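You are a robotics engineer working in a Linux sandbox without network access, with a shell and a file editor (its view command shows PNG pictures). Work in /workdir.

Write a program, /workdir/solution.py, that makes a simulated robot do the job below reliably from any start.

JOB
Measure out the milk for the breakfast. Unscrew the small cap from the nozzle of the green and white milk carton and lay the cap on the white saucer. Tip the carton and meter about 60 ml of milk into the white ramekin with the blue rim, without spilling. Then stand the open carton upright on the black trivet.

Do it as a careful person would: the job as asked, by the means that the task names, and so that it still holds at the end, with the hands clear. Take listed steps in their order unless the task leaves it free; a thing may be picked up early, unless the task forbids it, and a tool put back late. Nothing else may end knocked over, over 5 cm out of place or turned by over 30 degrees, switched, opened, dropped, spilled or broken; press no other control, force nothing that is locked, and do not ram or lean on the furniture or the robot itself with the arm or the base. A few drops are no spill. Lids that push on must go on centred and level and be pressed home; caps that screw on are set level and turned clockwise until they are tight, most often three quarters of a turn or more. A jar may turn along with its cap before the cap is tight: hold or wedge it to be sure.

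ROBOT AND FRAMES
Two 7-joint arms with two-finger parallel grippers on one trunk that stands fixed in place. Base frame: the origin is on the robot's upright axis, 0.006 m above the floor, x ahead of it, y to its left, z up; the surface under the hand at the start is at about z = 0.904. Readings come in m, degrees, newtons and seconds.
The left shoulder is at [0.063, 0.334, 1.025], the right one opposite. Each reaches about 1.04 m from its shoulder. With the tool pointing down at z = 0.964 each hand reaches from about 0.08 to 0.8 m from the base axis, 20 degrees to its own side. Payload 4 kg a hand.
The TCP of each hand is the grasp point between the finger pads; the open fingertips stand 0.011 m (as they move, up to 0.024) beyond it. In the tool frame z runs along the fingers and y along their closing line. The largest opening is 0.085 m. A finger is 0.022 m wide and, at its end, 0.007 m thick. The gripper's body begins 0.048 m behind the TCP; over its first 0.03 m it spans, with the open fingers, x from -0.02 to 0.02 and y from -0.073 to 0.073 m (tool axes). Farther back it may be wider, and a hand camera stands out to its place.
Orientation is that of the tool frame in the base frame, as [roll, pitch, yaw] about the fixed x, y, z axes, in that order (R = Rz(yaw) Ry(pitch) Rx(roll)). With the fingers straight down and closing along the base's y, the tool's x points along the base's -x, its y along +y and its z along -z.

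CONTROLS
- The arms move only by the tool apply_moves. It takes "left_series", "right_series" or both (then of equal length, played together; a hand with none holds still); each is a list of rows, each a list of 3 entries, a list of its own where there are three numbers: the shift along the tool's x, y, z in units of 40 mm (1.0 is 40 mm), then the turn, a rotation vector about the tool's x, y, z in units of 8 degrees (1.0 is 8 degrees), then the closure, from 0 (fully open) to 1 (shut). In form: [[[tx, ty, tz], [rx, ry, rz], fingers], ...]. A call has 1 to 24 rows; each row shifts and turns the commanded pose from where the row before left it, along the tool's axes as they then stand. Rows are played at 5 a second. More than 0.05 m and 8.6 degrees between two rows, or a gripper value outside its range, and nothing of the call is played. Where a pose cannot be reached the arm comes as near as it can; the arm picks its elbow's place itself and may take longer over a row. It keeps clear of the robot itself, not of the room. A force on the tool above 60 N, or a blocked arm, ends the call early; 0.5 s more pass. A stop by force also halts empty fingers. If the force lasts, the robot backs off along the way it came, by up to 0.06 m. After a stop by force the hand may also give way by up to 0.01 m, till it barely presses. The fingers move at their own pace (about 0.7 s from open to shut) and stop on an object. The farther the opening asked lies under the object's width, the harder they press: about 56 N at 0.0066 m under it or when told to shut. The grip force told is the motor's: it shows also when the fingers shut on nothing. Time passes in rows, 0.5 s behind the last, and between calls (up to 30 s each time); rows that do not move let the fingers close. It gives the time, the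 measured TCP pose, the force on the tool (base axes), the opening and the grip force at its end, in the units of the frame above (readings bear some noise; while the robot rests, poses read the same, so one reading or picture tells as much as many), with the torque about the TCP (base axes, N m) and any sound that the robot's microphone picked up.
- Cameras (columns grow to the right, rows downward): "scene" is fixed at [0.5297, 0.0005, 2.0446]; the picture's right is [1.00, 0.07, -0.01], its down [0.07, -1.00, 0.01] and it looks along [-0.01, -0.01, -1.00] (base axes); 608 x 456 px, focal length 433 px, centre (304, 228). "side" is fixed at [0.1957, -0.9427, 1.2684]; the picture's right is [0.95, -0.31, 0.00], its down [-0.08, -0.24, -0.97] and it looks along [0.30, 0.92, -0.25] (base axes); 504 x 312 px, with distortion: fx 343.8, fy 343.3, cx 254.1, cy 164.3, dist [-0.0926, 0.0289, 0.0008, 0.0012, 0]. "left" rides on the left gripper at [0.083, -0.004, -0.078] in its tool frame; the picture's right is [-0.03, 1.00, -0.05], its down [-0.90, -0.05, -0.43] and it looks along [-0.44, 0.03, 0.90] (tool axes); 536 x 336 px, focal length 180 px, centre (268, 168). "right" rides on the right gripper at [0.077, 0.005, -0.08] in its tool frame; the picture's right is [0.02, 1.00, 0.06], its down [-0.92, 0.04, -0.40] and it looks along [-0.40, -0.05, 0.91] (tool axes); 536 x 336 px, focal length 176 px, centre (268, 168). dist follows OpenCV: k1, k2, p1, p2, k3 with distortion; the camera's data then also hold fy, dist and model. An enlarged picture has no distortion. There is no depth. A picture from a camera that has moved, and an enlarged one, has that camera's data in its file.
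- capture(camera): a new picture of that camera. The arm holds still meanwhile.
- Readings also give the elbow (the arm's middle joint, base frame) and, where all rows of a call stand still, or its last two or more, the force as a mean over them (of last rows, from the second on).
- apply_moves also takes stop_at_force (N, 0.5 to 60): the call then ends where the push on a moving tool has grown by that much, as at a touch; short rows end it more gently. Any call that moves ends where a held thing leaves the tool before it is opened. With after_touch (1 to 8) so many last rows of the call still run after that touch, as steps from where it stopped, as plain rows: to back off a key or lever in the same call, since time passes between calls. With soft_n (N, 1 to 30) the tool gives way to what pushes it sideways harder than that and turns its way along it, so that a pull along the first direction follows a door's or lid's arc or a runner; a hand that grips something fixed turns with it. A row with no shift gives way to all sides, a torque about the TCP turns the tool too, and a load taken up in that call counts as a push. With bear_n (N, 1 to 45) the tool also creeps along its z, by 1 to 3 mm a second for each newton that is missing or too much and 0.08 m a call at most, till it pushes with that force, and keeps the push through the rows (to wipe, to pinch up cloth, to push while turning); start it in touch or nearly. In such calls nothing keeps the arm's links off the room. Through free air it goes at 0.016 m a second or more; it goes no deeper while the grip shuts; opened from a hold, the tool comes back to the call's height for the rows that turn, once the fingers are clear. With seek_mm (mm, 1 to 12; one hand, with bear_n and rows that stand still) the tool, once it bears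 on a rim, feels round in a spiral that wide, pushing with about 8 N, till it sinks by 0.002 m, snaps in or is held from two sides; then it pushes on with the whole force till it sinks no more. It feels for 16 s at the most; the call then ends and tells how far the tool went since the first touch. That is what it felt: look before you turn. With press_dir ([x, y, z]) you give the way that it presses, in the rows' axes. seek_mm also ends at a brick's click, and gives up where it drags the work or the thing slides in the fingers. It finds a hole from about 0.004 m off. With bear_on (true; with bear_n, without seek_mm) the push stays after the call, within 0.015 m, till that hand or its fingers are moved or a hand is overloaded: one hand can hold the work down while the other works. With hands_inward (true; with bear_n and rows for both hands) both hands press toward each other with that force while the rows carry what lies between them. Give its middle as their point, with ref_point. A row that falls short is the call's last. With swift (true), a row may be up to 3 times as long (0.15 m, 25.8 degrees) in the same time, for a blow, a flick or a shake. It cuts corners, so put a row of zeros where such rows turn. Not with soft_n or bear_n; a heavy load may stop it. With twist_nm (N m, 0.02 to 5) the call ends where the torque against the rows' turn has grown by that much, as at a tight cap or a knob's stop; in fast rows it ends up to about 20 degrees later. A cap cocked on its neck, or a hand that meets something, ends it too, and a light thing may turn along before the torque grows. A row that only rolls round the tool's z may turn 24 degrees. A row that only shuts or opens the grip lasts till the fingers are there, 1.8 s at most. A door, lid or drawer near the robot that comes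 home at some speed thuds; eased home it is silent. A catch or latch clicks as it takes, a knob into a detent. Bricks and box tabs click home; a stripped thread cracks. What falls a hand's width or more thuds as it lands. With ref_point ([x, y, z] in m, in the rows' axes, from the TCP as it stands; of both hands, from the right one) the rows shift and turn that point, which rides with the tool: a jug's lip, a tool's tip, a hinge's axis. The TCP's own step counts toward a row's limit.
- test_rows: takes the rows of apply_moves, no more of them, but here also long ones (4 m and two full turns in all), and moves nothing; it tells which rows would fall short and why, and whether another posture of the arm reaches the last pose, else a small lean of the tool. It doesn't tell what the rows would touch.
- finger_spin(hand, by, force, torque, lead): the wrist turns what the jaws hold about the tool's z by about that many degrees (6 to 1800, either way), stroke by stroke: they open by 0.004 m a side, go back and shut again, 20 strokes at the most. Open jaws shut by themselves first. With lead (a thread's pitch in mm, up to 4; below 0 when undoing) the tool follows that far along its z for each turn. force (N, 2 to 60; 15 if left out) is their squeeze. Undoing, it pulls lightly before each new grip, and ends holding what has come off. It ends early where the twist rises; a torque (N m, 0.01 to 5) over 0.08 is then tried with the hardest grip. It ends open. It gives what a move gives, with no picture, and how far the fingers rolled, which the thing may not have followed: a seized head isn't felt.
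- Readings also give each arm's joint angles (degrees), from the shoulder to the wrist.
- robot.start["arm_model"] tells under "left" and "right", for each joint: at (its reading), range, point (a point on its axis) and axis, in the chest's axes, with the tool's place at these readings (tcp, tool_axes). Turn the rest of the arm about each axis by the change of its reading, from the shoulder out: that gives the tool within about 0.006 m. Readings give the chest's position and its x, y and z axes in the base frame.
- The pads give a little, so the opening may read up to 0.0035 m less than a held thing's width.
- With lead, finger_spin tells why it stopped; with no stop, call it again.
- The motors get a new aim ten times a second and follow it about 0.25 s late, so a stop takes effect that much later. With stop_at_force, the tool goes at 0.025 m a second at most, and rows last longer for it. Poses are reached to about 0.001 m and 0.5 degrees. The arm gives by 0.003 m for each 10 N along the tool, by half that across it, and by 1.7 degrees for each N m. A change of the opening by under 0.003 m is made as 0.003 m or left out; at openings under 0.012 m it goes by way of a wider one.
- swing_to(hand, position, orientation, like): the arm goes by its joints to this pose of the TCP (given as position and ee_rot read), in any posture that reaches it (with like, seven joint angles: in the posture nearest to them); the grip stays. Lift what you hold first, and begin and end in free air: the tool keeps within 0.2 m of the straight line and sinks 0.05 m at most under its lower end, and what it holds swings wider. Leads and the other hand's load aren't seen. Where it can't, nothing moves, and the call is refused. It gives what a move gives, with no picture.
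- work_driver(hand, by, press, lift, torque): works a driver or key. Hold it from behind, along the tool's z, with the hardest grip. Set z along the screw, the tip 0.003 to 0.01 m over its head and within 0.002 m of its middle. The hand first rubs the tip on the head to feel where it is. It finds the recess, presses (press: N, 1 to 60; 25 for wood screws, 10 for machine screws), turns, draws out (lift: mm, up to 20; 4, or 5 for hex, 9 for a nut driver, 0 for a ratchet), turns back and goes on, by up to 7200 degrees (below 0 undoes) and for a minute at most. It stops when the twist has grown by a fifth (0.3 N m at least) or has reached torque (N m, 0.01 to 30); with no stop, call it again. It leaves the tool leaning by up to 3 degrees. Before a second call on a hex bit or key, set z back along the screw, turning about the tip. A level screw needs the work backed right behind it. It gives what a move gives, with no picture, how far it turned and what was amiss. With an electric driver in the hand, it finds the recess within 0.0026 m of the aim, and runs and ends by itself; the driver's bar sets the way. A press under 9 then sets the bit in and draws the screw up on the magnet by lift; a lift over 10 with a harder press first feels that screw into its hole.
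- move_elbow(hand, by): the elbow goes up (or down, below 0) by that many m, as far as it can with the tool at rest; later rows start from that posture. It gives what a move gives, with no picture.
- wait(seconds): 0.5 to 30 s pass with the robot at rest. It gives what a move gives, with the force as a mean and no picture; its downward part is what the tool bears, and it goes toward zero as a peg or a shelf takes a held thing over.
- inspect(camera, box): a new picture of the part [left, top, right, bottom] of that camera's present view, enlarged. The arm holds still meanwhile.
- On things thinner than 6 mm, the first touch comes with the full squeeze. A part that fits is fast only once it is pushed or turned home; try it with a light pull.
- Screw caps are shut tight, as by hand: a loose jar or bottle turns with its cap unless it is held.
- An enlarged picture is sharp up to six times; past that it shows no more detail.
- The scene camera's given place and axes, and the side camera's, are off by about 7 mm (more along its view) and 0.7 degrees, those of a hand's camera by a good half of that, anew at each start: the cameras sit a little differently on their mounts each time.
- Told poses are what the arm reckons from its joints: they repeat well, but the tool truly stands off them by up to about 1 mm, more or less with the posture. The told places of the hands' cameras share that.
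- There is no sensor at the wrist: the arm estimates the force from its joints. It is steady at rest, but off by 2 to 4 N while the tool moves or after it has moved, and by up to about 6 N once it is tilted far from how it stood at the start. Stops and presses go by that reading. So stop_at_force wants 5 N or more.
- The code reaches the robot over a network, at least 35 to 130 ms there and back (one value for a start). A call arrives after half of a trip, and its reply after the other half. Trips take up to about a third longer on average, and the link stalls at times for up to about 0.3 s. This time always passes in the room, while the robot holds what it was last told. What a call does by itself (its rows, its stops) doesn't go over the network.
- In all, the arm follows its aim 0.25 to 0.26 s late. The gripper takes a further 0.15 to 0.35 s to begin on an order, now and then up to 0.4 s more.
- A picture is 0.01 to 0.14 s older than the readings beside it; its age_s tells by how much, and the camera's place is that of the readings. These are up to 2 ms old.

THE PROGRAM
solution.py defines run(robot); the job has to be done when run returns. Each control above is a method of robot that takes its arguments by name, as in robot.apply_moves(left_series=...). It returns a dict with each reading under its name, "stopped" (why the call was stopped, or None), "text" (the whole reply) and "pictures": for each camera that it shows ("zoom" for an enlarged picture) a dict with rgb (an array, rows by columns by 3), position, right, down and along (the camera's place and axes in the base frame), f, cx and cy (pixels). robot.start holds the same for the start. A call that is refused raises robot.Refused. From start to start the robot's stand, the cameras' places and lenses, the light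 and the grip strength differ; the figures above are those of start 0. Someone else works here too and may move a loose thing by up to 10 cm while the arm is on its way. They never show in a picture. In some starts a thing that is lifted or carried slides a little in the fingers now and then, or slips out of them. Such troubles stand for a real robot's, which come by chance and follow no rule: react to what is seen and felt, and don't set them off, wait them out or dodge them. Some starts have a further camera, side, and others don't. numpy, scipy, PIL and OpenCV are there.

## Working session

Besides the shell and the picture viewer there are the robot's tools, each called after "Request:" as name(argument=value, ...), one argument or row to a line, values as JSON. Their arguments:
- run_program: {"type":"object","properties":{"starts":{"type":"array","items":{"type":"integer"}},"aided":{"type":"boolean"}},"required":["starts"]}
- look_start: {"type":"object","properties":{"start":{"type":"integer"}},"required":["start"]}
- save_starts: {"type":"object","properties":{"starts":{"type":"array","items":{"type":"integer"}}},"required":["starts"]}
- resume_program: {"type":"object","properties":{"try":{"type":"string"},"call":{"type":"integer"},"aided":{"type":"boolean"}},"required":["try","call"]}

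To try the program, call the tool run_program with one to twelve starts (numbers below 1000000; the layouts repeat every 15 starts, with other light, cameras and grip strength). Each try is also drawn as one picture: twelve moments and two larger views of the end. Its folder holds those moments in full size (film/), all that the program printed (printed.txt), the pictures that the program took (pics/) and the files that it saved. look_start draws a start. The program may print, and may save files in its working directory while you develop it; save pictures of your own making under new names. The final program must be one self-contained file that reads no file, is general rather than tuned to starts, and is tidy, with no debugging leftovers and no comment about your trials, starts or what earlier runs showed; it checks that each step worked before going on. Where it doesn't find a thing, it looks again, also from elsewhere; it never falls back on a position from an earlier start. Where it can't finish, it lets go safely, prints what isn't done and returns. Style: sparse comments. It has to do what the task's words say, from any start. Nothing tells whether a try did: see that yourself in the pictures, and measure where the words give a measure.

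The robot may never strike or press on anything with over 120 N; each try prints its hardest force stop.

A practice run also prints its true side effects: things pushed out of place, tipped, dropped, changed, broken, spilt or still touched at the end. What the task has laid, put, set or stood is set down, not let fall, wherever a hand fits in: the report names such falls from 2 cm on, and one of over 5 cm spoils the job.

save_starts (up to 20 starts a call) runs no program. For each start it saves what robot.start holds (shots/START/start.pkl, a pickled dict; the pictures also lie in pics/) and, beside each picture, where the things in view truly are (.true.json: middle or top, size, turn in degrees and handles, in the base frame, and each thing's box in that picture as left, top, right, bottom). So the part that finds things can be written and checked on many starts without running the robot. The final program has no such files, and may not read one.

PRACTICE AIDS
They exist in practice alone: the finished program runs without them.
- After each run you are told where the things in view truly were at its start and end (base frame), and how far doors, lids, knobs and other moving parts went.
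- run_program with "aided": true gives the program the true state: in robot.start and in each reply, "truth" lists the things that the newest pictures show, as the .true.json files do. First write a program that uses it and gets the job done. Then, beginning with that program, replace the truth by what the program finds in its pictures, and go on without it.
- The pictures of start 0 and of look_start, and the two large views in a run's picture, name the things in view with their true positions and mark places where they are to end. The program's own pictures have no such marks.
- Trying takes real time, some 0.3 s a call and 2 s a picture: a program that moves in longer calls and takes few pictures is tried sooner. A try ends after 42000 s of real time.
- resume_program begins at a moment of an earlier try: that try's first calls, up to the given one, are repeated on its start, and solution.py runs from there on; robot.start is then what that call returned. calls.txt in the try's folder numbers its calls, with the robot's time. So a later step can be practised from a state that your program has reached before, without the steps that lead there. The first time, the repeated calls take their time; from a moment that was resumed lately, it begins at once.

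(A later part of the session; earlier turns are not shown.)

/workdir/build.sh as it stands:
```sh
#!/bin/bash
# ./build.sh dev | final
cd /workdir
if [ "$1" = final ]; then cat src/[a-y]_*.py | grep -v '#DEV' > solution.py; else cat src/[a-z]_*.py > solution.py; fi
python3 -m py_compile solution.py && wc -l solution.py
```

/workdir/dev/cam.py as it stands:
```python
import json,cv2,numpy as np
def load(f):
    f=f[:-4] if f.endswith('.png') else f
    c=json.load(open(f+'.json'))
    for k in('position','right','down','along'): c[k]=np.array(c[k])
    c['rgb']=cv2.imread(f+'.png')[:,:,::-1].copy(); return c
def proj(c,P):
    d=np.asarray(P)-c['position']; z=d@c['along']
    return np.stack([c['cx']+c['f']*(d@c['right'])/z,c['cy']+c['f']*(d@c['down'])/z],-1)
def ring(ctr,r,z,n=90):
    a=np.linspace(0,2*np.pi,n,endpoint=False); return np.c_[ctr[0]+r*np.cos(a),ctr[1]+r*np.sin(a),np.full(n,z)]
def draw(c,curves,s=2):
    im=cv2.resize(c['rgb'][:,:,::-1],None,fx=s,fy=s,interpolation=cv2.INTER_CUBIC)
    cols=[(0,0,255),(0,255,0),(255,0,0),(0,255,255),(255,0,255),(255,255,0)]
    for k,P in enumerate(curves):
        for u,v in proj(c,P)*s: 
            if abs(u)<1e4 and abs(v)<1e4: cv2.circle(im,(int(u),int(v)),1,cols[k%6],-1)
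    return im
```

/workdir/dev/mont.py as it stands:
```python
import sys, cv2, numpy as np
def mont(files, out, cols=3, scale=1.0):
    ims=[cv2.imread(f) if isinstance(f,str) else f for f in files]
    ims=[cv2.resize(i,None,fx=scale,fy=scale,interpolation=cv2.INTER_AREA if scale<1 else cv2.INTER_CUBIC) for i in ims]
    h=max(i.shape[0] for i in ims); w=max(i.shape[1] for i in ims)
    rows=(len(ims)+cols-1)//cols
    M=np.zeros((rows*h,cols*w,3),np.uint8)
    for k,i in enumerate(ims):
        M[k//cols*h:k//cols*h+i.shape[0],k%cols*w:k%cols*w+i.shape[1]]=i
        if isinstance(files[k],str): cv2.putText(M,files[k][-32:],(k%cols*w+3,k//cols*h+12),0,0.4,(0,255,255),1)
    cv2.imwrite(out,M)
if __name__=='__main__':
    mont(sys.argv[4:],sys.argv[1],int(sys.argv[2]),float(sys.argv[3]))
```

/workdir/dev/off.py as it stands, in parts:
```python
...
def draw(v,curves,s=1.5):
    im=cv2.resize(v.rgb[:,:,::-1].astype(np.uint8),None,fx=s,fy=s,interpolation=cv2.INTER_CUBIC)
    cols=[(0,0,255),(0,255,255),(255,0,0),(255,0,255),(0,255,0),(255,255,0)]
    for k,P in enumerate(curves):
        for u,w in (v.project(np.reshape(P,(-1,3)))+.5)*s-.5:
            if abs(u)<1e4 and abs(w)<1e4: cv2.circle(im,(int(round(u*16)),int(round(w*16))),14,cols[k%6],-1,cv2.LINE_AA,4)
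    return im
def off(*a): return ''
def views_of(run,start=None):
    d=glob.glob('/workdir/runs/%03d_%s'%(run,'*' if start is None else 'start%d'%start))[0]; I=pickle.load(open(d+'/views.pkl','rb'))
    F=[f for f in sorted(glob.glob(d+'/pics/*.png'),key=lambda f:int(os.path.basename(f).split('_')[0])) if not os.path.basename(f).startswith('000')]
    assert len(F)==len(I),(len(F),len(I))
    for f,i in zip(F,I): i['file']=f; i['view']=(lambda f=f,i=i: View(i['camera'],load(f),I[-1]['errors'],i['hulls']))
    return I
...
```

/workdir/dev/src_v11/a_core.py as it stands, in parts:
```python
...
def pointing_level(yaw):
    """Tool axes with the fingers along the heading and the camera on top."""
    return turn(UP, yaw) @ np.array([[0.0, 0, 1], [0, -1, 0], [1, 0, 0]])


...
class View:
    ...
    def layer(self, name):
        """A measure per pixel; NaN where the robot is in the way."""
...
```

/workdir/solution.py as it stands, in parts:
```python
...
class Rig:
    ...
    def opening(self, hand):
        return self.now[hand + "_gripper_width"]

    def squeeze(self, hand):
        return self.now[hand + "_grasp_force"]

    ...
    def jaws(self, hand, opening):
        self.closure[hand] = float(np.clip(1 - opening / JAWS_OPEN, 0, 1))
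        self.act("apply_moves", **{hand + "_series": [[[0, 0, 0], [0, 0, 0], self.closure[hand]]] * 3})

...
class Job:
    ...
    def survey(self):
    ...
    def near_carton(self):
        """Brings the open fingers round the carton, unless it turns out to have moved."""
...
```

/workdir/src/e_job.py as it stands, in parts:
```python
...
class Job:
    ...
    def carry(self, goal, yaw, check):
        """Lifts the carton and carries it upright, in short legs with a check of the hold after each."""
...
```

View /workdir/dev/o.png

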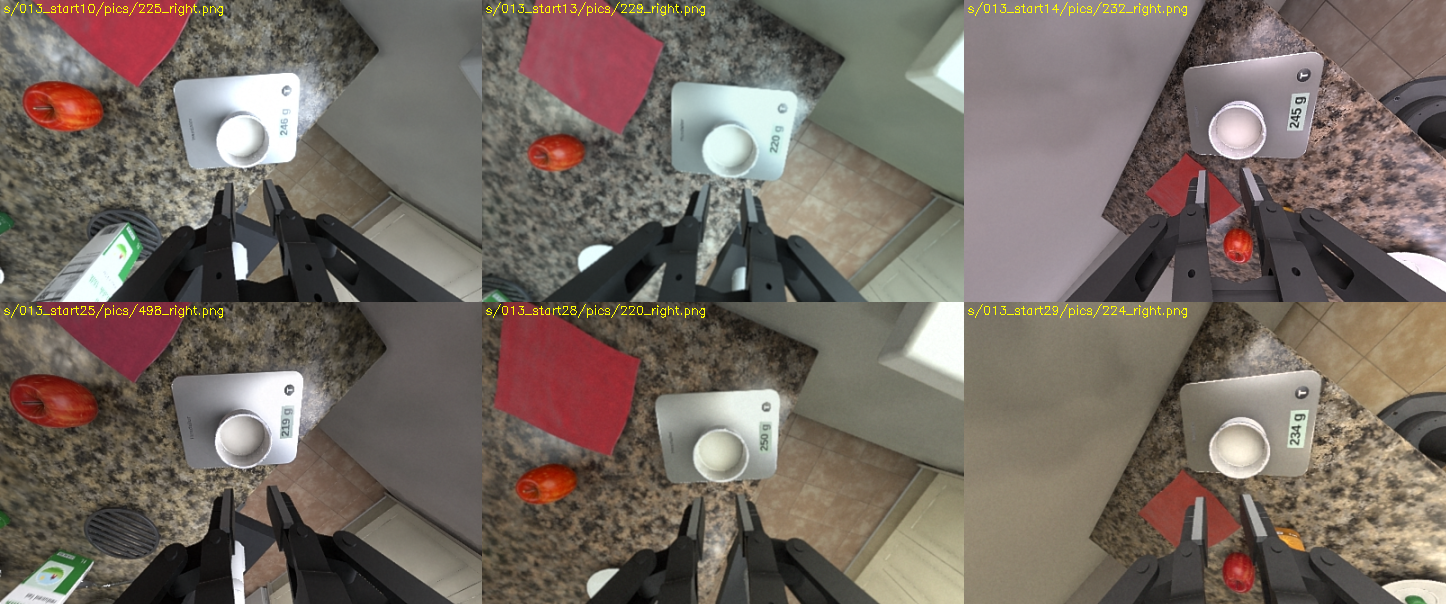

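```bash
cd /workdir && grep -E "close_on" runs/013_start25/log.txt | sed 's/.* w //; s/\[.*//' | paste -s; echo; for d in runs/01[013]_*; do echo -n "$d "; grep -E "^#[0-9]+ \w+ l " $d/log.txt | sed 's/.* w //; s/\[.*//' | sort -k2 -g | tail -1; done | paste - - -; grep -E "^gauge" runs/013_start25/log.txt | tail -2; cp runs/012_start10/solution.py solution.py; tail -75 solution.py | head -22
```

```text
0.0663 0.1 	0.0601 3.6 	0.0583 21.6 	0.0663 0.1 	0.0601 4.3 	0.0583 21.9 	0.066 0.0 	0.0605 6.5 	0.0589 21.5 	0.0663 0.1 	0.0601 3.5 	0.0583 21.4 	0.066 0.0 	0.0601 3.9 	0.0583 21.8 	0.066 0.0 	0.0601 6.2 	0.0589 21.9 	0.0663 0.1 	0.0676 1.6 	0.0617 1.5 	0.0549 9.8 	0.0536 30.0 

runs/010_start1 0.0588 19.3 	runs/010_start11 0.0572 19.8 	runs/010_start14 0.0585 18.9 
runs/010_start2 0.0587 18.9 	runs/010_start3 0.0588 23.3 	runs/010_start4 0.0588 14.0 
runs/010_start5 0.0577 17.2 	runs/010_start6 0.0556 26.4 	runs/010_start8 0.0575 15.8 
runs/010_start9 0.0576 23.1 	runs/011_start14 0.0585 18.9 	runs/011_start6 0.0585 20.5 
runs/011_start7 0.0587 15.8 	runs/011_start8 0.0571 16.2 	runs/011_start9 0.0576 22.5 
runs/013_start10 0.0589 23.7 	runs/013_start12 0.0583 24.9 	runs/013_start13 0.0592 18.2 
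runs/013_start14 0.0585 19.2 	runs/013_start25 0.0536 30.7 	runs/013_start28 0.0588 17.0 
runs/013_start29 0.0581 17.9 	runs/013_start7 0.0587 16.7 	
gauge 0.0 line 54.8 clarity 0.07 next 0.06 remainder 305
gauge 16.2 line 47.8 clarity 0.15 next 0.10 remainder 282
    rig.hover(at_height(rig.pose("right")[0], z0 + 0.29))
    rig.hover(at_height(grip, z0 + 0.27), yaw)
    axes = rig.overhead(at_height(grip, z0 + 0.27), yaw)
    rig.move("right", grip + 0.05 * UP, axes); rig.move("right", grip, axes, stride=0.01)
    rig.jaws("right", 0.0); rig.jaws("right", 0.0)
    rig.move("right", at_height(grip, z0 + 0.285), axes, stride=0.02)
    s = T["kitchen scale"]; sc = np.array(s["centre"]); log("scale", s)
    sc = sc + 0.02 * heading(s["yaw"] + 180)
    R = turn(UP, bearing(sc - rig.shoulder["right"]) - az); goal = sc + R @ (grip - c)
    rig.move("right", at_height((0.7, -0.35), z0 + 0.285), turn(UP, -az) @ axes, stride=0.025)
    rig.move("right", at_height(goal, z0 + 0.285), R @ axes, stride=0.025)
    rig.move("right", at_height(goal, z0 + 0.09), R @ axes, stride=0.025)
    rig.move("right", at_height(goal, z0 + 0.072), R @ axes, stride=0.002, stop_at_force=6)
    rig.jaws("right", 0.025); rig.move("right", at_height(goal, z0 + 0.2), R @ axes)
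    rig.hover(at_height(sc, z0 + 0.22), s["yaw"] - 180); rig.act("wait", seconds=1.5)
    rig.look("right")
def run(robot):
    job = Job(robot); rig = job.rig
    rig.move("left", np.array([0.35, 0.6, 1.3]))
    rig.swing("right", [(0.35, -0.62, 1.22)], pointing_down(-250), [-20, 18, -10, 60, 5, 105, -60])
    weigh(job)
```

Request:
run_program(
  starts=[13,14,25,28,29],
  aided=true,
)

```text
start 13: the program ran to its end; ended at 63 s after 24 calls; force stops 0; side effects: ramekin was pushed out of place; picture: runs/014_start13/film.png
truly, at the start (base frame, m): shelf stable milk carton middle [0.553, -0.284, 1.011], turned -6.0 degrees; blue-rimmed ramekin middle [0.698, 0.108, 0.948], turned 30.0 degrees; trivet middle [0.776, -0.18, 0.926], turned 11.0 degrees; lid middle [0.553, -0.284, 1.103], turned -6.0 degrees; sifter lid middle [0.378, 0.112, 0.967], turned 13.0 degrees; cinnamon shaker middle [0.378, 0.112, 0.94], turned 13.0 degrees; half-cup measure middle [0.551, 0.089, 0.933], turned -150.0 degrees; spoon middle [0.416, -0.253, 0.925], turned 29.0 degrees; breakfast bowl middle [0.411, -0.094, 0.95], turned -6.0 degrees; quarter-cup measure middle [0.542, -0.034, 0.928], turned 138.0 degrees; glass measuring jug middle [0.41, 0.238, 0.964], turned 24.0 degrees; eggshell middle [0.538, 0.18, 0.93], turned 15.0 degrees; small plastic cup middle [0.646, -0.017, 0.935], turned 34.0 degrees; saucer middle [0.496, -0.448, 0.927], turned -8.0 degrees; eggshell middle [0.572, 0.239, 0.938], turned -7.0 degrees
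truly, at the end (base frame, m): shelf stable milk carton middle [0.553, -0.284, 1.011], turned -6.0 degrees; blue-rimmed ramekin middle [0.327, -0.867, 0.966], turned -75.0 degrees; trivet middle [0.776, -0.18, 0.926], turned 11.0 degrees; kitchen scale middle [0.333, -0.881, 0.926], turned -74.0 degrees; kitchen scale tare button middle [0.265, -0.957, 0.936], slid to -0.0 (shut 0.0, open 0.002); glass measuring jug middle [0.41, 0.238, 0.964], turned 24.0 degrees; pot holder middle [0.613, -0.912, 0.92], its own corners [[0.696, -1.029, 0.921], [0.737, -0.846, 0.92], [0.535, -0.8, 0.92], [0.493, -0.983, 0.921]], 100% lying open; apple middle [0.629, -0.731, 0.949], turned -3.0 degrees; canister lid middle [0.691, 0.439, 1.051], turned 29.0 degrees; eggshell middle [0.572, 0.239, 0.938], turned -7.0 degrees; sifter lid middle [0.378, 0.112, 0.967], turned 13.0 degrees; oats canister middle [0.691, 0.439, 0.976], turned 29.0 degrees; eggshell middle [0.538, 0.18, 0.93], turned 15.0 degrees; cinnamon shaker middle [0.378, 0.112, 0.94], turned 13.0 degrees
truly, parts that move: dish soap pump slides from 0 (shut) to 13 (open) mm: -0 at the start, -0 to -0 on the way, -0 at the end; kitchen scale tare button slides from 0 (shut) to 2 (open) mm: -0 at the start, -0 to -0 on the way, -0 at the end
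real 61 s, 4 pictures

start 14: the program ran to its end; ended at 61 s after 24 calls; force stops 0; side effects: ramekin was pushed out of place; picture: runs/014_start14/film.png
truly, at the start (base frame, m): shelf stable milk carton middle [0.545, -0.292, 0.997], turned -6.0 degrees; blue-rimmed ramekin middle [0.679, 0.061, 0.934], turned 22.0 degrees; trivet middle [0.76, -0.227, 0.912], turned 8.0 degrees; lid middle [0.545, -0.292, 1.089], turned -6.0 degrees; sifter lid middle [0.372, 0.032, 0.953], turned -8.0 degrees; cinnamon shaker middle [0.372, 0.032, 0.926], turned -8.0 degrees; breakfast bowl middle [0.405, -0.101, 0.936], turned -6.0 degrees; spoon middle [0.432, -0.27, 0.911], turned 57.0 degrees; quarter-cup measure middle [0.535, -0.042, 0.914], turned 138.0 degrees; small plastic cup middle [0.589, -0.003, 0.921], turned 0.0 degrees; half-cup measure middle [0.545, 0.081, 0.919], turned -150.0 degrees; eggshell middle [0.503, 0.189, 0.916], turned 15.0 degrees; saucer middle [0.44, -0.466, 0.913], turned -19.0 degrees; eggshell middle [0.567, 0.231, 0.923], turned -8.0 degrees; glass measuring jug middle [0.463, 0.291, 0.95], turned 3.0 degrees
truly, at the end (base frame, m): shelf stable milk carton middle [0.545, -0.292, 0.997], turned -6.0 degrees; blue-rimmed ramekin middle [0.738, 0.04, 0.934], turned 36.0 degrees; trivet middle [0.76, -0.227, 0.912], turned 8.0 degrees; kitchen scale middle [0.338, -0.932, 0.912], turned -146.0 degrees; kitchen scale tare button middle [0.245, -0.892, 0.922], slid to -0.0 (shut 0.0, open 0.002); cane syrup bottle flip lid middle [0.488, -0.73, 1.073], turned to -0.0 degrees (shut 0.0, open 150.0); cane syrup bottle middle [0.488, -0.73, 0.986], turned -52.0 degrees; pot holder middle [0.602, -0.92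, 0.906], its own corners [[0.685, -1.038, 0.907], [0.727, -0.855, 0.906], [0.525, -0.808, 0.906], [0.482, -0.99, 0.907]], 100% lying open; glass measuring jug middle [0.463, 0.291, 0.95], turned 3.0 degrees; apple middle [0.623, -0.748, 0.933], turned 32.0 degrees; canister lid middle [0.691, 0.403, 1.037], turned -49.0 degrees; eggshell middle [0.567, 0.231, 0.923], turned -8.0 degrees; eggshell middle [0.503, 0.189, 0.916], turned 15.0 degrees; oats canister middle [0.691, 0.403, 0.962], turned -49.0 degrees
truly, parts that move: cane syrup bottle flip lid turns from 0 (shut) to 150 (open) degrees: -0 at the start, -0 to -0 on the way, -0 at the end; kitchen scale tare button slides from 0 (shut) to 2 (open) mm: -0 at the start, -0 to -0 on the way, -0 at the end
real 52 s, 4 pictures

start 25: the program ran to its end; ended at 58 s after 24 calls; force stops 0; side effects: none; picture: runs/014_start25/film.png
truly, at the start (base frame, m): shelf stable milk carton middle [0.535, -0.288, 0.996], turned -7.0 degrees; blue-rimmed ramekin middle [0.665, 0.064, 0.933], turned 12.0 degrees; trivet middle [0.431, -0.456, 0.911], turned -6.0 degrees; lid middle [0.535, -0.288, 1.088], turned -7.0 degrees; sifter lid middle [0.367, 0.078, 0.952], turned 33.0 degrees; breakfast bowl middle [0.396, -0.095, 0.936], turned -7.0 degrees; cinnamon shaker middle [0.367, 0.078, 0.926], turned 33.0 degrees; quarter-cup measure middle [0.527, -0.038, 0.914], turned 137.0 degrees; spoon middle [0.427, -0.229, 0.91], turned 26.0 degrees; half-cup measure middle [0.538, 0.085, 0.919], turned -150.0 degrees; dish soap pump middle [0.69, -0.359, 1.061], slid to -0.0 (shut 0.0, open 0.013); eggshell middle [0.495, 0.16, 0.916], turned -49.0 degrees; small plastic cup middle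 [0.598, 0.0, 0.921], turned 28.0 degrees; dish soap middle [0.697, -0.366, 0.971], turned -46.0 degrees; eggshell middle [0.561, 0.236, 0.923], turned -8.0 degrees
truly, at the end (base frame, m): shelf stable milk carton middle [0.535, -0.288, 0.996], turned -7.0 degrees; blue-rimmed ramekin middle [0.762, 0.07, 0.933], turned 7.0 degrees; trivet middle [0.431, -0.456, 0.911], turned -6.0 degrees; kitchen scale middle [0.323, -0.834, 0.911], turned -56.0 degrees; kitchen scale tare button middle [0.282, -0.927, 0.921], slid to -0.0 (shut 0.0, open 0.002); apple middle [0.584, -0.725, 0.937], turned 26.0 degrees; glass measuring jug middle [0.441, 0.332, 0.95], turned 3.0 degrees; pot holder middle [0.587, -0.916, 0.905], its own corners [[0.668, -1.035, 0.906], [0.712, -0.852, 0.905], [0.511, -0.803, 0.906], [0.466, -0.985, 0.906]], 100% lying open; canister lid middle [0.659, 0.326, 1.037], turned -38.0 degrees; eggshell middle [0.561, 0.236, 0.923], turned -8.0 degrees; sifter lid middle [0.367, 0.078, 0.952], turned 33.0 degrees; eggshell middle [0.495, 0.16, 0.916], turned -49.0 degrees; oats canister middle [0.659, 0.326, 0.961], turned -38.0 degrees
truly, parts that move: dish soap pump slides from 0 (shut) to 13 (open) mm: -0 at the start, -0 to -0 on the way, -0 at the end; kitchen scale tare button slides from 0 (shut) to 2 (open) mm: -0 at the start, -0 to -0 on the way, -0 at the end; cane syrup bottle flip lid turns from 0 (shut) to 150 (open) degrees: -0 at the start, -0 to -0 on the way, -0 at the end
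real 49 s, 4 pictures

start 28: the program ran to its end; ended at 64 s after 24 calls; force stops 0; side effects: ramekin was pushed out of place; picture: runs/014_start28/film.png
truly, at the start (base frame, m): shelf stable milk carton middle [0.553, -0.284, 1.011], turned -6.0 degrees; blue-rimmed ramekin middle [0.698, 0.108, 0.948], turned 30.0 degrees; trivet middle [0.776, -0.18, 0.926], turned 11.0 degrees; sifter lid middle [0.378, 0.112, 0.967], turned 13.0 degrees; cinnamon shaker middle [0.378, 0.112, 0.94], turned 13.0 degrees; lid middle [0.553, -0.284, 1.103], turned -6.0 degrees; glass measuring jug middle [0.41, 0.238, 0.964], turned 24.0 degrees; breakfast bowl middle [0.411, -0.094, 0.95], turned -6.0 degrees; half-cup measure middle [0.551, 0.088, 0.933], turned -150.0 degrees; eggshell middle [0.538, 0.18, 0.93], turned 15.0 degrees; quarter-cup measure middle [0.542, -0.035, 0.928], turned 138.0 degrees; spoon middle [0.416, -0.253, 0.925], turned 29.0 degrees; eggshell middle [0.572, 0.239, 0.938], turned -8.0 degrees; small plastic cup middle [0.646, -0.017, 0.935], turned 34.0 degrees
truly, at the end (base frame, m): shelf stable milk carton middle [0.553, -0.284, 1.011], turned -6.0 degrees; blue-rimmed ramekin middle [0.326, -0.872, 0.966], turned -75.0 degrees; trivet middle [0.776, -0.18, 0.926], turned 11.0 degrees; kitchen scale middle [0.333, -0.881, 0.926], turned -74.0 degrees; kitchen scale tare button middle [0.265, -0.957, 0.936], slid to -0.0 (shut 0.0, open 0.002); pot holder middle [0.613, -0.912, 0.92], its own corners [[0.695, -1.03, 0.921], [0.737, -0.847, 0.92], [0.535, -0.8, 0.92], [0.493, -0.983, 0.921]], 100% lying open; glass measuring jug middle [0.41, 0.238, 0.964], turned 24.0 degrees; apple middle [0.629,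 -0.731, 0.949], turned -3.0 degrees; canister lid middle [0.691, 0.439, 1.051], turned 29.0 degrees; sifter lid middle [0.378, 0.112, 0.967], turned 13.0 degrees; eggshell middle [0.572, 0.239, 0.938], turned -8.0 degrees
truly, parts that move: dish soap pump slides from 0 (shut) to 13 (open) mm: -0 at the start, -0 to -0 on the way, -0 at the end; kitchen scale tare button slides from 0 (shut) to 2 (open) mm: -0 at the start, -0 to -0 on the way, -0 at the end
real 61 s, 4 pictures

start 29: the program ran to its end; ended at 63 s after 24 calls; force stops 0; side effects: ramekin was pushed out of place; picture: runs/014_start29/film.png
truly, at the start (base frame, m): shelf stable milk carton middle [0.545, -0.292, 0.997], turned -6.0 degrees; blue-rimmed ramekin middle [0.679, 0.06, 0.934], turned 22.0 degrees; trivet middle [0.76, -0.228, 0.912], turned 8.0 degrees; sifter lid middle [0.372, 0.032, 0.953], turned -8.0 degrees; lid middle [0.545, -0.292, 1.089], turned -6.0 degrees; cinnamon shaker middle [0.372, 0.032, 0.926], turned -8.0 degrees; half-cup measure middle [0.545, 0.081, 0.919], turned -150.0 degrees; breakfast bowl middle [0.405, -0.101, 0.936], turned -6.0 degrees; small plastic cup middle [0.589, -0.003, 0.921], turned 0.0 degrees; quarter-cup measure middle [0.535, -0.042, 0.914], turned 138.0 degrees; eggshell middle [0.503, 0.189, 0.916], turned 15.0 degrees; eggshell middle [0.567, 0.231, 0.923], turned -8.0 degrees; glass measuring jug middle [0.464, 0.291, 0.95], turned 3.0 degrees; spoon middle [0.431, -0.27, 0.911], turned 57.0 degrees; saucer middle [0.44, -0.466, 0.913], turned -19.0 degrees
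truly, at the end (base frame, m): shelf stable milk carton middle [0.545, -0.292, 0.997], turned -6.0 degrees; blue-rimmed ramekin middle [0.355, -0.926, 0.952], turned -77.0 degrees; trivet middle [0.76, -0.228, 0.912], turned 8.0 degrees; kitchen scale middle [0.338, -0.932, 0.912], turned -146.0 degrees; kitchen scale tare button middle [0.244, -0.892, 0.922], slid to -0.0 (shut 0.0, open 0.002); cane syrup bottle flip lid middle [0.488, -0.731, 1.073], turned to -0.0 degrees (shut 0.0, open 150.0); cane syrup bottle middle [0.488, -0.73, 0.986], turned -52.0 degrees; pot holder middle [0.602, -0.92, 0.906], its own corners [[0.684, -1.038, 0.907], [0.727, -0.855, 0.906], [0.525, -0.808, 0.906], [0.482, -0.99, 0.907]], 100% lying open; glass measuring jug middle [0.464, 0.291, 0.95], turned 3.0 degrees; apple middle [0.623, -0.748, 0.933], turned 32.0 degrees; canister lid middle [0.692, 0.403, 1.037], turned -49.0 degrees; eggshell middle [0.567, 0.231, 0.923], turned -8.0 degrees; eggshell middle [0.503, 0.189, 0.916], turned 15.0 degrees; oats canister middle [0.692, 0.403, 0.962], turned -49.0 degrees
truly, parts that move: cane syrup bottle flip lid turns from 0 (shut) to 150 (open) degrees: -0 at the start, -0 to -0 on the way, -0 at the end; kitchen scale tare button slides from 0 (shut) to 2 (open) mm: -0 at the start, -0 to -0 on the way, -0 at the end
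real 60 s, 4 pictures
```

```bash
cd /workdir && ./build.sh dev; n=$(grep -n "0.0676" runs/013_start25/log.txt | head -1 | cut -d: -f1); sed -n "$((n-22)),$((n+14))p" runs/013_start25/log.txt | cut -c1-260; grep -E "weigh|TRUTH" runs/014_start25/log.txt | cut -c1-130 | head -12; python3 - <<'E'
import sys,glob,cv2; sys.path.insert(0,'dev'); from mont import mont
F=[cv2.rotate(cv2.imread(sorted(glob.glob('runs/%03d_start%d/pics/*.png'%(r,s)))[-1])[50:220,200:420],cv2.ROTATE_90_CLOCKWISE) for s in (13,28,29) for r in (14,13)]
mont(F,'dev/o.png',6,1.3)
E
```

```text
1309 solution.py
   TRUTH moved shelf stable milk carton [0.532, -0.284, 1.056] -5.0 -> [0.528, -0.284, 1.012] -5.0 2
#374 set_down l t457.5 (3s) [ 0.508  -0.283   1.0343] F [0.6, 0.7, -7.7] w 0.0589 21.2 [ 68  62 -20  67 -68 -87  54]
hold [ 0.0206  0.0001  0.0616 -0.3326] q 0.60 true [ 0.0207 -0.      0.0616] tilt 2
   capped 0.00
#376 set_down l t459.0 (2s) [ 0.5097 -0.2833  1.0267] F [0.0, 2.6, -7.0] w 0.0589 21.2 [ 68  63 -19  67 -68 -87  53]
#377 set_down l t461.5 (4s) [ 0.5103 -0.2831  1.0182] F [-0.8, 3.0, -3.5] w 0.0589 21.0 [ 68  64 -18  68 -67 -87  51] stopped in row 9 (left hand): the force on the tool changed by as much as was asked; the commanded pose now lies on the row's line, as far alo
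let go [ 0.5309 -0.2843  1.0798] -0.0012173503975133615
#378 let_go l t463.3 (2s) [ 0.5103 -0.2831  1.0182] F [-0.8, 3.4, -3.3] w 0.0853 0.1 [ 68  64 -18  68 -67 -87  51]
#379 let_go l t467.4 (3s) [ 0.4501 -0.2795  1.0287] F [0.5, 1.9, -4.4] w 0.0853 0.0 [  55   80  -70   71  -25 -118   73]
#380 let_go l t469.2 (1s) [ 0.4211 -0.2779  1.1383] F [-0.2, 1.2, -5.1] w 0.0853 0.1 [  60   63  -59   70  -44 -112   73]
confirm carton scene [ 0.5319 -0.2846  1.0815 -5.108 ] q 0.85 seen 1.00 off [0.9 0.4]
confirm carton left [ 0.5278 -0.2844  1.0819 -5.5454] q 0.33 seen 1.00 off [-3.2  0.6]
#383 near_carton l t470.6 (1s) [ 0.4421 -0.2761  1.1435] F [0.4, 1.0, -2.5] w 0.0853 0.1 [  59   60  -54   71  -48 -107   70]
confirm carton left [ 0.5292 -0.2849  1.0802 -4.2718] q 0.37 seen 1.00 off [-1.8  0.1]
confirm carton scene [ 0.5318 -0.2846  1.0797 -5.1795] q 0.84 seen 1.00 off [0.8 0.4]
confirm carton left [ 0.5278 -0.2844  1.0816 -5.4099] q 0.40 seen 1.00 off [-3.2  0.6]
#390 near_carton l t475.1 (3s) [ 0.4576 -0.2776  1.0863] F [0.6, 1.6, -5.1] w 0.0853 0.0 [  59   64  -49   73  -49 -105   63]
confirm carton left [ 0.5278 -0.2846  1.0811 -5.6461] q 0.68 seen 1.00 off [-3.2  0.4]
#392 near_carton l t478.7 (3s) [ 0.4644 -0.2791  1.0183] F [1.1, 1.6, -2.4] w 0.0853 0.0 [  59   69  -47   74  -47 -105   57]
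confirm carton left [ 0.5266 -0.2827  1.0807 -3.2739] q 0.49 seen 1.00 off [-4.4  2.3]
#394 near_carton l t480.9 (2s) [ 0.5115 -0.2815  1.0176] F [0.1, 2.4, -3.5] w 0.0853 0.1 [  57   71  -45   67  -46 -101   60]
#395 close_on_carton l t482.5 (1s) [ 0.5113 -0.2816  1.0175] F [0.1, 2.5, -3.3] w 0.0663 0.1 [  57   71  -45   67  -46 -101   60]
#396 close_on_carton l t484.4 (2s) [ 0.5113 -0.2816  1.0177] F [0.8, 1.5, -2.6] w 0.0676 1.6 [  57   71  -45   67  -46 -101   60] stopped in row 3 (left hand): the held thing left the tool; the commanded pose is now the measured one
#397 close_on_carton l t486.3 (3s) [ 0.511  -0.2815  1.0178] F [0.6, 1.6, -2.6] w 0.0617 1.5 [  57   71  -45   67  -46 -101   60] heard: crack stopped in row 3 (left hand): the held thing left the tool; the commanded pose is now the measured one
#398 close_on_carton l t487.5 (2s) [ 0.5111 -0.2815  1.0179] F [0.6, 1.3, -2.6] w 0.0549 9.8 [  57   71  -45   67  -46 -101   60]
#399 close_on_carton l t489.1 (2s) [ 0.511  -0.2815  1.0179] F [0.2, 1.5, -2.6] w 0.0536 30.0 [  57   71  -45   67  -46 -101   60]
hold [ 0.0286 -0.0013  0.0599  0.9   ] q 0.55 true [ 0.0231 -0.0002  0.0614] tilt 0
   capped 0.00
confirm ramekin scene [0.6643 0.0636 0.9662 0.0422] q 0.85 seen 0.46 off [-0.7 -0.4]
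confirm ramekin left [0.6621 0.0611 0.9662 0.0422] q 0.62 seen 1.00 off [-2.9 -2.9]
#403 carry l t492.0 (4s) [ 0.5124 -0.2821  1.0788] F [0.1, 1.6, -7.7] w 0.0536 30.1 [ 57  66 -45  67 -48 -99  65]
hold [ 0.0276 -0.0004  0.0607 -0.5544] q 0.55 true [0.0222 0.0003 0.0621] tilt 1
   capped 0.00
   TRUTH moved shelf stable milk carton [0.535, -0.283, 1.058] -5.0 -> [0.57, -0.201, 1.056] -2.0 1
#405 carry l t494.1 (3s) [ 0.5471 -0.2006  1.0778] F [1.4, 1.0, -7.9] w 0.0536 30.7 [  48   60  -47   81  -50 -102   59]
hold [ 0.0278 -0.0009  0.0605  0.54  ] q 0.55 true [ 0.0232 -0.0001  0.0618] tilt 1
   capped 0.00
#6 weigh r t14.8 (1s) [ 0.3498 -0.6199  1.22  ] F [2.7, 1.0, 0.6] w 0.0248 0.1 [-52  16 -10  56   3 109 -27]
#7 weigh r t15.8 (1s) [ 0.3502 -0.6202  1.1918] F [0.1, 0.6, 2.4] w 0.0248 0.0 [-52  14 -10  63   3 102 -27]
#8 weigh r t19.2 (2s) [ 0.5285 -0.2747  1.1831] F [1.4, 0.1, 1.4] w 0.0248 0.1 [-22  14 -34  70   2  83 -25]
#9 weigh r t22.4 (2s) [0.6866 0.0301 1.1741] F [1.5, -1.8, -2.0] w 0.0248 0.1 [ 19  42 -36  35  29  78  -6]
   TRUTH moved blue-rimmed ramekin [0.665, 0.064, 0.933] 12.0 -> [0.737, 0.053, 0.933] 12.0 0
#10 weigh r t24.6 (2s) [0.6884 0.0295 1.0101] F [0.8, -0.5, 3.3] w 0.0248 0.1 [ 13  43 -34  65  33  49 -15]
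   TRUTH moved blue-rimmed ramekin [0.737, 0.053, 0.933] 12.0 -> [0.75, 0.061, 0.945] 5.0 38
#11 weigh r t26.8 (2s) [0.6866 0.0307 0.9607] F [1.3, 0.3, 3.5] w 0.0248 0.1 [ 14  45 -32  70  34  42 -18]
   TRUTH moved blue-rimmed ramekin [0.75, 0.061, 0.945] 5.0 -> [0.762, 0.07, 0.933] 7.0 0
#12 weigh r t28.4 (2s) [0.6865 0.0306 0.9603] F [1.4, 0.7, 0.7] w 0.0 52.6 [ 14  45 -32  70  34  42 -18]
#13 weigh r t29.6 (1s) [0.6865 0.0306 0.9603] F [1.4, 0.7, 0.7] w 0.0 52.5 [ 14  45 -32  70  34  42 -18]
#14 weigh r t33.0 (3s) [0.6881 0.0304 1.1868] F [2.4, 0.4, -1.0] w 0.0 52.7 [ 21  43 -35  29  30  82  -5]
```

View /workdir/dev/o.png

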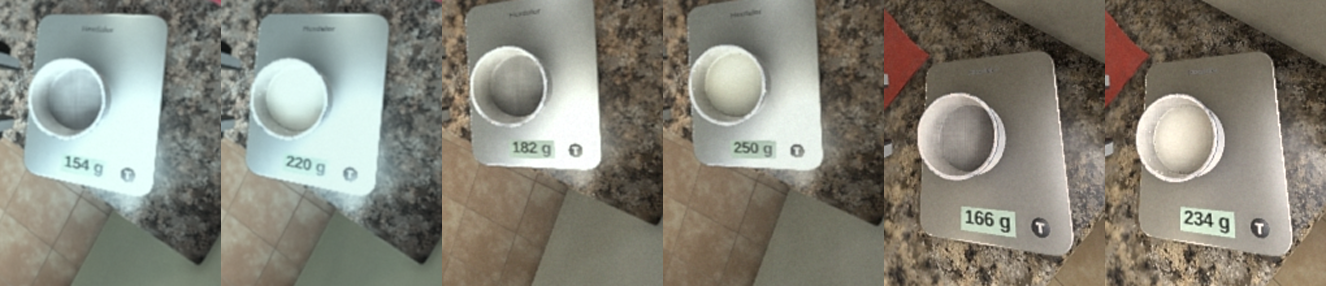

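```bash
cd /workdir && sed -n '392,401p' runs/013_start25/calls.txt | cut -c1-220; cat > dev/t16.py <<'E'
exec(open('/workdir/dev/off.py').read())
I=views_of(13,25); H=[i for i in I if 'see_hold' in i['stack']]
def frame(i):
    p=np.array(i['now']['left_position']); F=Rotation.from_euler('xyz',i['now']['left_ee_rot'],degrees=True).as_matrix()@pointing_level(0).T
    return i['view']().carry(p,F.T,np.zeros(3))
ims=[]
k=[n for n,i in enumerate(I) if i['now']['time']>488][0]
print(frame(H[0]).place)
for i in (H[0],H[24],H[25],[i for i in H if i['now']['time']<470][-1],I[k-1],I[k]):
    v=frame(i); print(i['file'],i['now']['time'])
    im=draw(v,[],1); g=np.nan_to_num(v.layer('green'),nan=.3); ims.append(cv2.resize(np.vstack([im,cv2.merge([(g*255).astype(np.uint8)]*3)]),(440,440)))
mont(ims,'dev/o.png',3,1)
E
python3 dev/t16.py
```

```text
392 478.8 s inspect
393 480.9 s apply_moves
394 482.5 s apply_moves
395 484.4 s apply_moves
396 486.3 s apply_moves
397 487.5 s apply_moves
398 489.1 s apply_moves
399 489.2 s inspect
400 489.5 s inspect
401 489.7 s inspect
[-0.0835  0.0096  0.0761]
/workdir/runs/013_start25/pics/050_zoom.png 48.0
/workdir/runs/013_start25/pics/172_zoom.png 189.6
/workdir/runs/013_start25/pics/175_zoom.png 195.6
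/workdir/runs/013_start25/pics/410_zoom.png 457.5
/workdir/runs/013_start25/pics/428_zoom.png 478.7
/workdir/runs/013_start25/pics/435_zoom.png 489.1
```

View /workdir/dev/o.png

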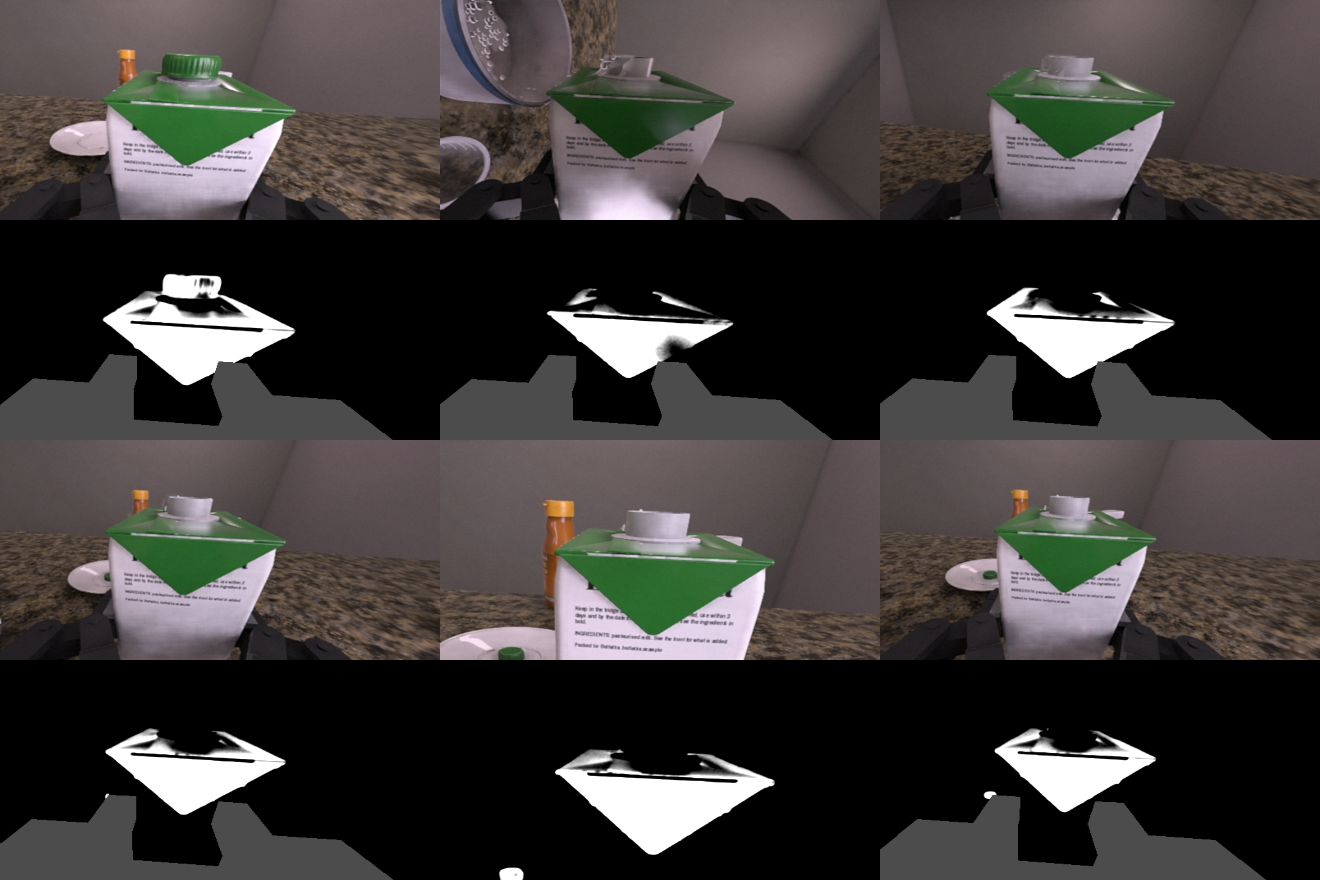

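```bash
cd /workdir && cat > dev/mk.sh <<'E'
#!/bin/bash
# dev/mk.sh extra.py : dev build with an extra file before the logging
cd /workdir; cat src/[a-y]_*.py "$@" src/z_*.py > solution.py; python3 -m py_compile solution.py
E
chmod +x dev/mk.sh; cat > dev/x_crush.py <<'E'

def run(robot):
    job = Job(robot); rig = job.rig; job.survey(); job.near_carton(); out = []
    def j(o):
        rig.jaws("left", o); c = "crack" in rig.now["text"]
        if rig.squeeze("left") > 1 or c: out.append("%.1f:%.1f/%.0f%s%s" % (o * 1000, rig.opening("left") * 1000, rig.squeeze("left"), " CRACK" * c, " stop" * bool(rig.now["stopped"])))
        return c
    seq = [0.066, 0.059, 0.0558, 0.0676, 0.0558]
    for firm in np.arange(0.0548, 0.0519, -0.001): seq += [firm + 0.0102, firm + 0.0064, firm + 0.0032, firm]
    seq += [0.0496, 0.0464]
    any(j(o) for o in seq); print(*out)
E
dev/mk.sh dev/x_crush.py
```

```text
(no output)
```

Request:
run_program(
  starts=[25,12,4],
  aided=true,
)

```text
start 25: the program ran to its end; ended at 50 s after 44 calls; force stops 0; side effects: milk broken; the hand isn't clear of milk; picture: runs/015_start25/film.png
truly, at the start (base frame, m): shelf stable milk carton middle [0.535, -0.288, 0.996], turned -7.0 degrees; blue-rimmed ramekin middle [0.665, 0.064, 0.933], turned 12.0 degrees; trivet middle [0.431, -0.456, 0.911], turned -6.0 degrees; lid middle [0.535, -0.288, 1.088], turned -7.0 degrees; sifter lid middle [0.367, 0.078, 0.952], turned 33.0 degrees; breakfast bowl middle [0.396, -0.095, 0.936], turned -7.0 degrees; cinnamon shaker middle [0.367, 0.078, 0.926], turned 33.0 degrees; quarter-cup measure middle [0.527, -0.038, 0.914], turned 137.0 degrees; spoon middle [0.427, -0.229, 0.91], turned 26.0 degrees; half-cup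 measure middle [0.538, 0.085, 0.919], turned -150.0 degrees; dish soap pump middle [0.69, -0.359, 1.061], slid to -0.0 (shut 0.0, open 0.013); eggshell middle [0.495, 0.16, 0.916], turned -49.0 degrees; small plastic cup middle [0.598, 0.0, 0.921], turned 28.0 degrees; dish soap middle [0.697, -0.366, 0.971], turned -46.0 degrees; eggshell middle [0.561, 0.236, 0.923], turned -8.0 degrees
truly, at the end (base frame, m): shelf stable milk carton middle [0.536, -0.289, 0.996], turned -7.0 degrees; blue-rimmed ramekin middle [0.665, 0.064, 0.933], turned 12.0 degrees; trivet middle [0.431, -0.456, 0.911], turned -6.0 degrees; lid middle [0.536, -0.289, 1.088], turned -7.0 degrees; spoon middle [0.427, -0.229, 0.91], turned 26.0 degrees; dish soap pump middle [0.69, -0.359, 1.061], slid to -0.0 (shut 0.0, open 0.013); dish soap middle [0.697, -0.366, 0.971], turned -46.0 degrees; breakfast bowl middle [0.396, -0.095, 0.936], turned -7.0 degrees; quarter-cup measure middle [0.527, -0.038, 0.914], turned 137.0 degrees; saucer middle [0.737, -0.184, 0.912], turned -20.0 degrees; small plastic cup middle [0.598, 0.0, 0.921], turned 28.0 degrees; half-cup measure middle [0.538, 0.085, 0.919], turned -150.0 degrees; sifter lid middle [0.367, 0.078, 0.952], turned 33.0 degrees; cinnamon shaker middle [0.367, 0.078, 0.926], turned 33.0 degrees; apple middle [0.584, -0.725, 0.937], turned 26.0 degrees
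truly, parts that move: dish soap pump slides from 0 (shut) to 13 (open) mm: -0 at the start, -0 to -0 on the way, -0 at the end
solution.py:1227: UserWarning: Gimbal lock detected. Setting third angle to zero since it is not possible to uniquely determine all angles.
  job = Job(robot); rig = job.rig; job.survey(); job.near_carton(); out = []
solution.py:449: RuntimeWarning: Mean of empty slice
  plain = np.fmax(*(np.nanmean(evenness(ring), 1, keepdims=True) for ring in (bars, beside)))
59.0:60.8/1 stop 55.8:65.1/0 CRACK stop
real 54 s, 33 pictures

start 12: the program ran to its end; ended at 72 s after 54 calls; force stops 0; side effects: milk broken; milk is still touched; picture: runs/015_start12/film.png
truly, at the start (base frame, m): shelf stable milk carton middle [0.577, -0.145, 1.002], turned 1.0 degrees; blue-rimmed ramekin middle [0.666, 0.24, 0.939], turned 37.0 degrees; trivet middle [0.502, -0.317, 0.916], turned 15.0 degrees; sifter lid middle [0.388, 0.184, 0.957], turned 0.0 degrees; lid middle [0.577, -0.145, 1.094], turned 1.0 degrees; cinnamon shaker middle [0.388, 0.184, 0.931], turned 0.0 degrees; breakfast bowl middle [0.411, 0.026, 0.941], turned 1.0 degrees; spoon middle [0.449, -0.122, 0.916], turned 47.0 degrees; quarter-cup measure middle [0.533, 0.101, 0.919], turned 145.0 degrees; half-cup measure middle [0.525, 0.225, 0.924], turned -142.0 degrees; small plastic cup middle [0.586, 0.146, 0.926], turned -24.0 degrees; eggshell middle [0.473, 0.325, 0.921], turned 10.0 degrees; glass measuring jug middle [0.411, 0.43, 0.955], turned 26.0 degrees; eggshell middle [0.527, 0.377, 0.929], turned 0.0 degrees
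truly, at the end (base frame, m): shelf stable milk carton middle [0.58, -0.144, 1.002], turned 1.0 degrees; blue-rimmed ramekin middle [0.666, 0.24, 0.939], turned 37.0 degrees; trivet middle [0.502, -0.317, 0.916], turned 15.0 degrees; lid middle [0.58, -0.144, 1.094], turned 1.0 degrees; spoon middle [0.449, -0.122, 0.916], turned 47.0 degrees; breakfast bowl middle [0.411, 0.026, 0.941], turned 1.0 degrees; quarter-cup measure middle [0.533, 0.101, 0.919], turned 145.0 degrees; saucer middle [0.779, -0.015, 0.918], turned 15.0 degrees; small plastic cup middle [0.586, 0.146, 0.926], turned -24.0 degrees; sifter lid middle [0.388, 0.184, 0.957], turned 0.0 degrees; cinnamon shaker middle [0.388, 0.184, 0.931], turned 0.0 degrees; half-cup measure middle [0.525, 0.225, 0.924], turned -142.0 degrees; apple middle [0.713, -0.581, 0.94], turned -31.0 degrees; kitchen scale middle [0.444, -0.756, 0.917], turned -91.0 degrees
truly, parts that move: dish soap pump slides from 0 (shut) to 13 (open) mm: -0 at the start, -0 to -0 on the way, -0 at the end
solution.py:1227: UserWarning: Gimbal lock detected. Setting third angle to zero since it is not possible to uniquely determine all angles.
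  job = Job(robot); rig = job.rig; job.survey(); job.near_carton(); out = []
solution.py:449: RuntimeWarning: Mean of empty slice
  plain = np.fmax(*(np.nanmean(evenness(ring), 1, keepdims=True) for ring in (bars, beside)))
59.0:60.0/4 55.8:58.3/25 55.8:58.3/28 58.0:59.2/9 54.8:57.7/32 57.0:58.3/15 53.8:56.8/34 56.0:57.1/22 52.8:55.7/32 49.6:52.8/34 CRACK
real 79 s, 28 pictures

start 4: the program ran to its end; ended at 78 s after 55 calls; force stops 0; side effects: milk is still touched; picture: runs/015_start4/film.png
truly, at the start (base frame, m): shelf stable milk carton middle [0.557, -0.172, 1.007], turned 5.0 degrees; blue-rimmed ramekin middle [0.624, 0.228, 0.944], turned 39.0 degrees; trivet middle [0.492, -0.363, 0.921], turned 13.0 degrees; lid middle [0.557, -0.172, 1.099], turned 5.0 degrees; quarter-cup measure middle [0.496, 0.071, 0.924], turned 149.0 degrees; breakfast bowl middle [0.38, -0.014, 0.946], turned 5.0 degrees; sifter lid middle [0.348, 0.207, 0.963], turned 37.0 degrees; spoon middle [0.416, -0.159, 0.921], turned 45.0 degrees; small plastic cup middle [0.587, 0.139, 0.931], turned -37.0 degrees; half-cup measure middle [0.48, 0.193, 0.929], turned -138.0 degrees; cinnamon shaker middle [0.348, 0.207, 0.936], turned 37.0 degrees; eggshell middle [0.489, 0.31, 0.926], turned 12.0 degrees; glass measuring jug middle [0.348, 0.333, 0.96], turned 9.0 degrees; saucer middle [0.732, -0.042, 0.923], turned 3.0 degrees; eggshell middle [0.471, 0.345, 0.935], turned 5.0 degrees
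truly, at the end (base frame, m): shelf stable milk carton middle [0.559, -0.172, 1.007], turned 6.0 degrees; blue-rimmed ramekin middle [0.624, 0.228, 0.944], turned 39.0 degrees; trivet middle [0.492, -0.363, 0.921], turned 13.0 degrees; lid middle [0.559, -0.172, 1.099], turned 6.0 degrees; spoon middle [0.416, -0.159, 0.921], turned 45.0 degrees; breakfast bowl middle [0.38, -0.014, 0.946], turned 5.0 degrees; saucer middle [0.732, -0.042, 0.923], turned 3.0 degrees; quarter-cup measure middle [0.496, 0.071, 0.924], turned 149.0 degrees; small plastic cup middle [0.587, 0.139, 0.931], turned -37.0 degrees; cane syrup bottle middle [0.905, -0.228, 1.001], turned -154.0 degrees; cane syrup bottle flip lid middle [0.905, -0.228, 1.095], turned to -0.0 degrees (shut 0.0, open 150.0); half-cup measure middle [0.48, 0.193, 0.929], turned -138.0 degrees; sifter lid middle [0.348, 0.207, 0.963], turned 37.0 degrees; cinnamon shaker middle [0.348, 0.207, 0.936], turned 37.0 degrees
truly, parts that move: cane syrup bottle flip lid turns from 0 (shut) to 150 (open) degrees: -0 at the start, -0 to -0 on the way, -0 at the end
solution.py:1227: UserWarning: Gimbal lock detected. Setting third angle to zero since it is not possible to uniquely determine all angles.
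  job = Job(robot); rig = job.rig; job.survey(); job.near_carton(); out = []
solution.py:449: RuntimeWarning: Mean of empty slice
  plain = np.fmax(*(np.nanmean(evenness(ring), 1, keepdims=True) for ring in (bars, beside)))
59.0:64.4/2 stop 55.8:58.8/13 55.8:58.8/13 58.0:59.6/4 54.8:58.8/14 57.0:59.2/8 53.8:58.8/16 59.2:60.0/2 56.0:59.2/11 52.8:58.4/23 49.6:58.4/22 46.4:58.4/22
real 86 s, 28 pictures
```

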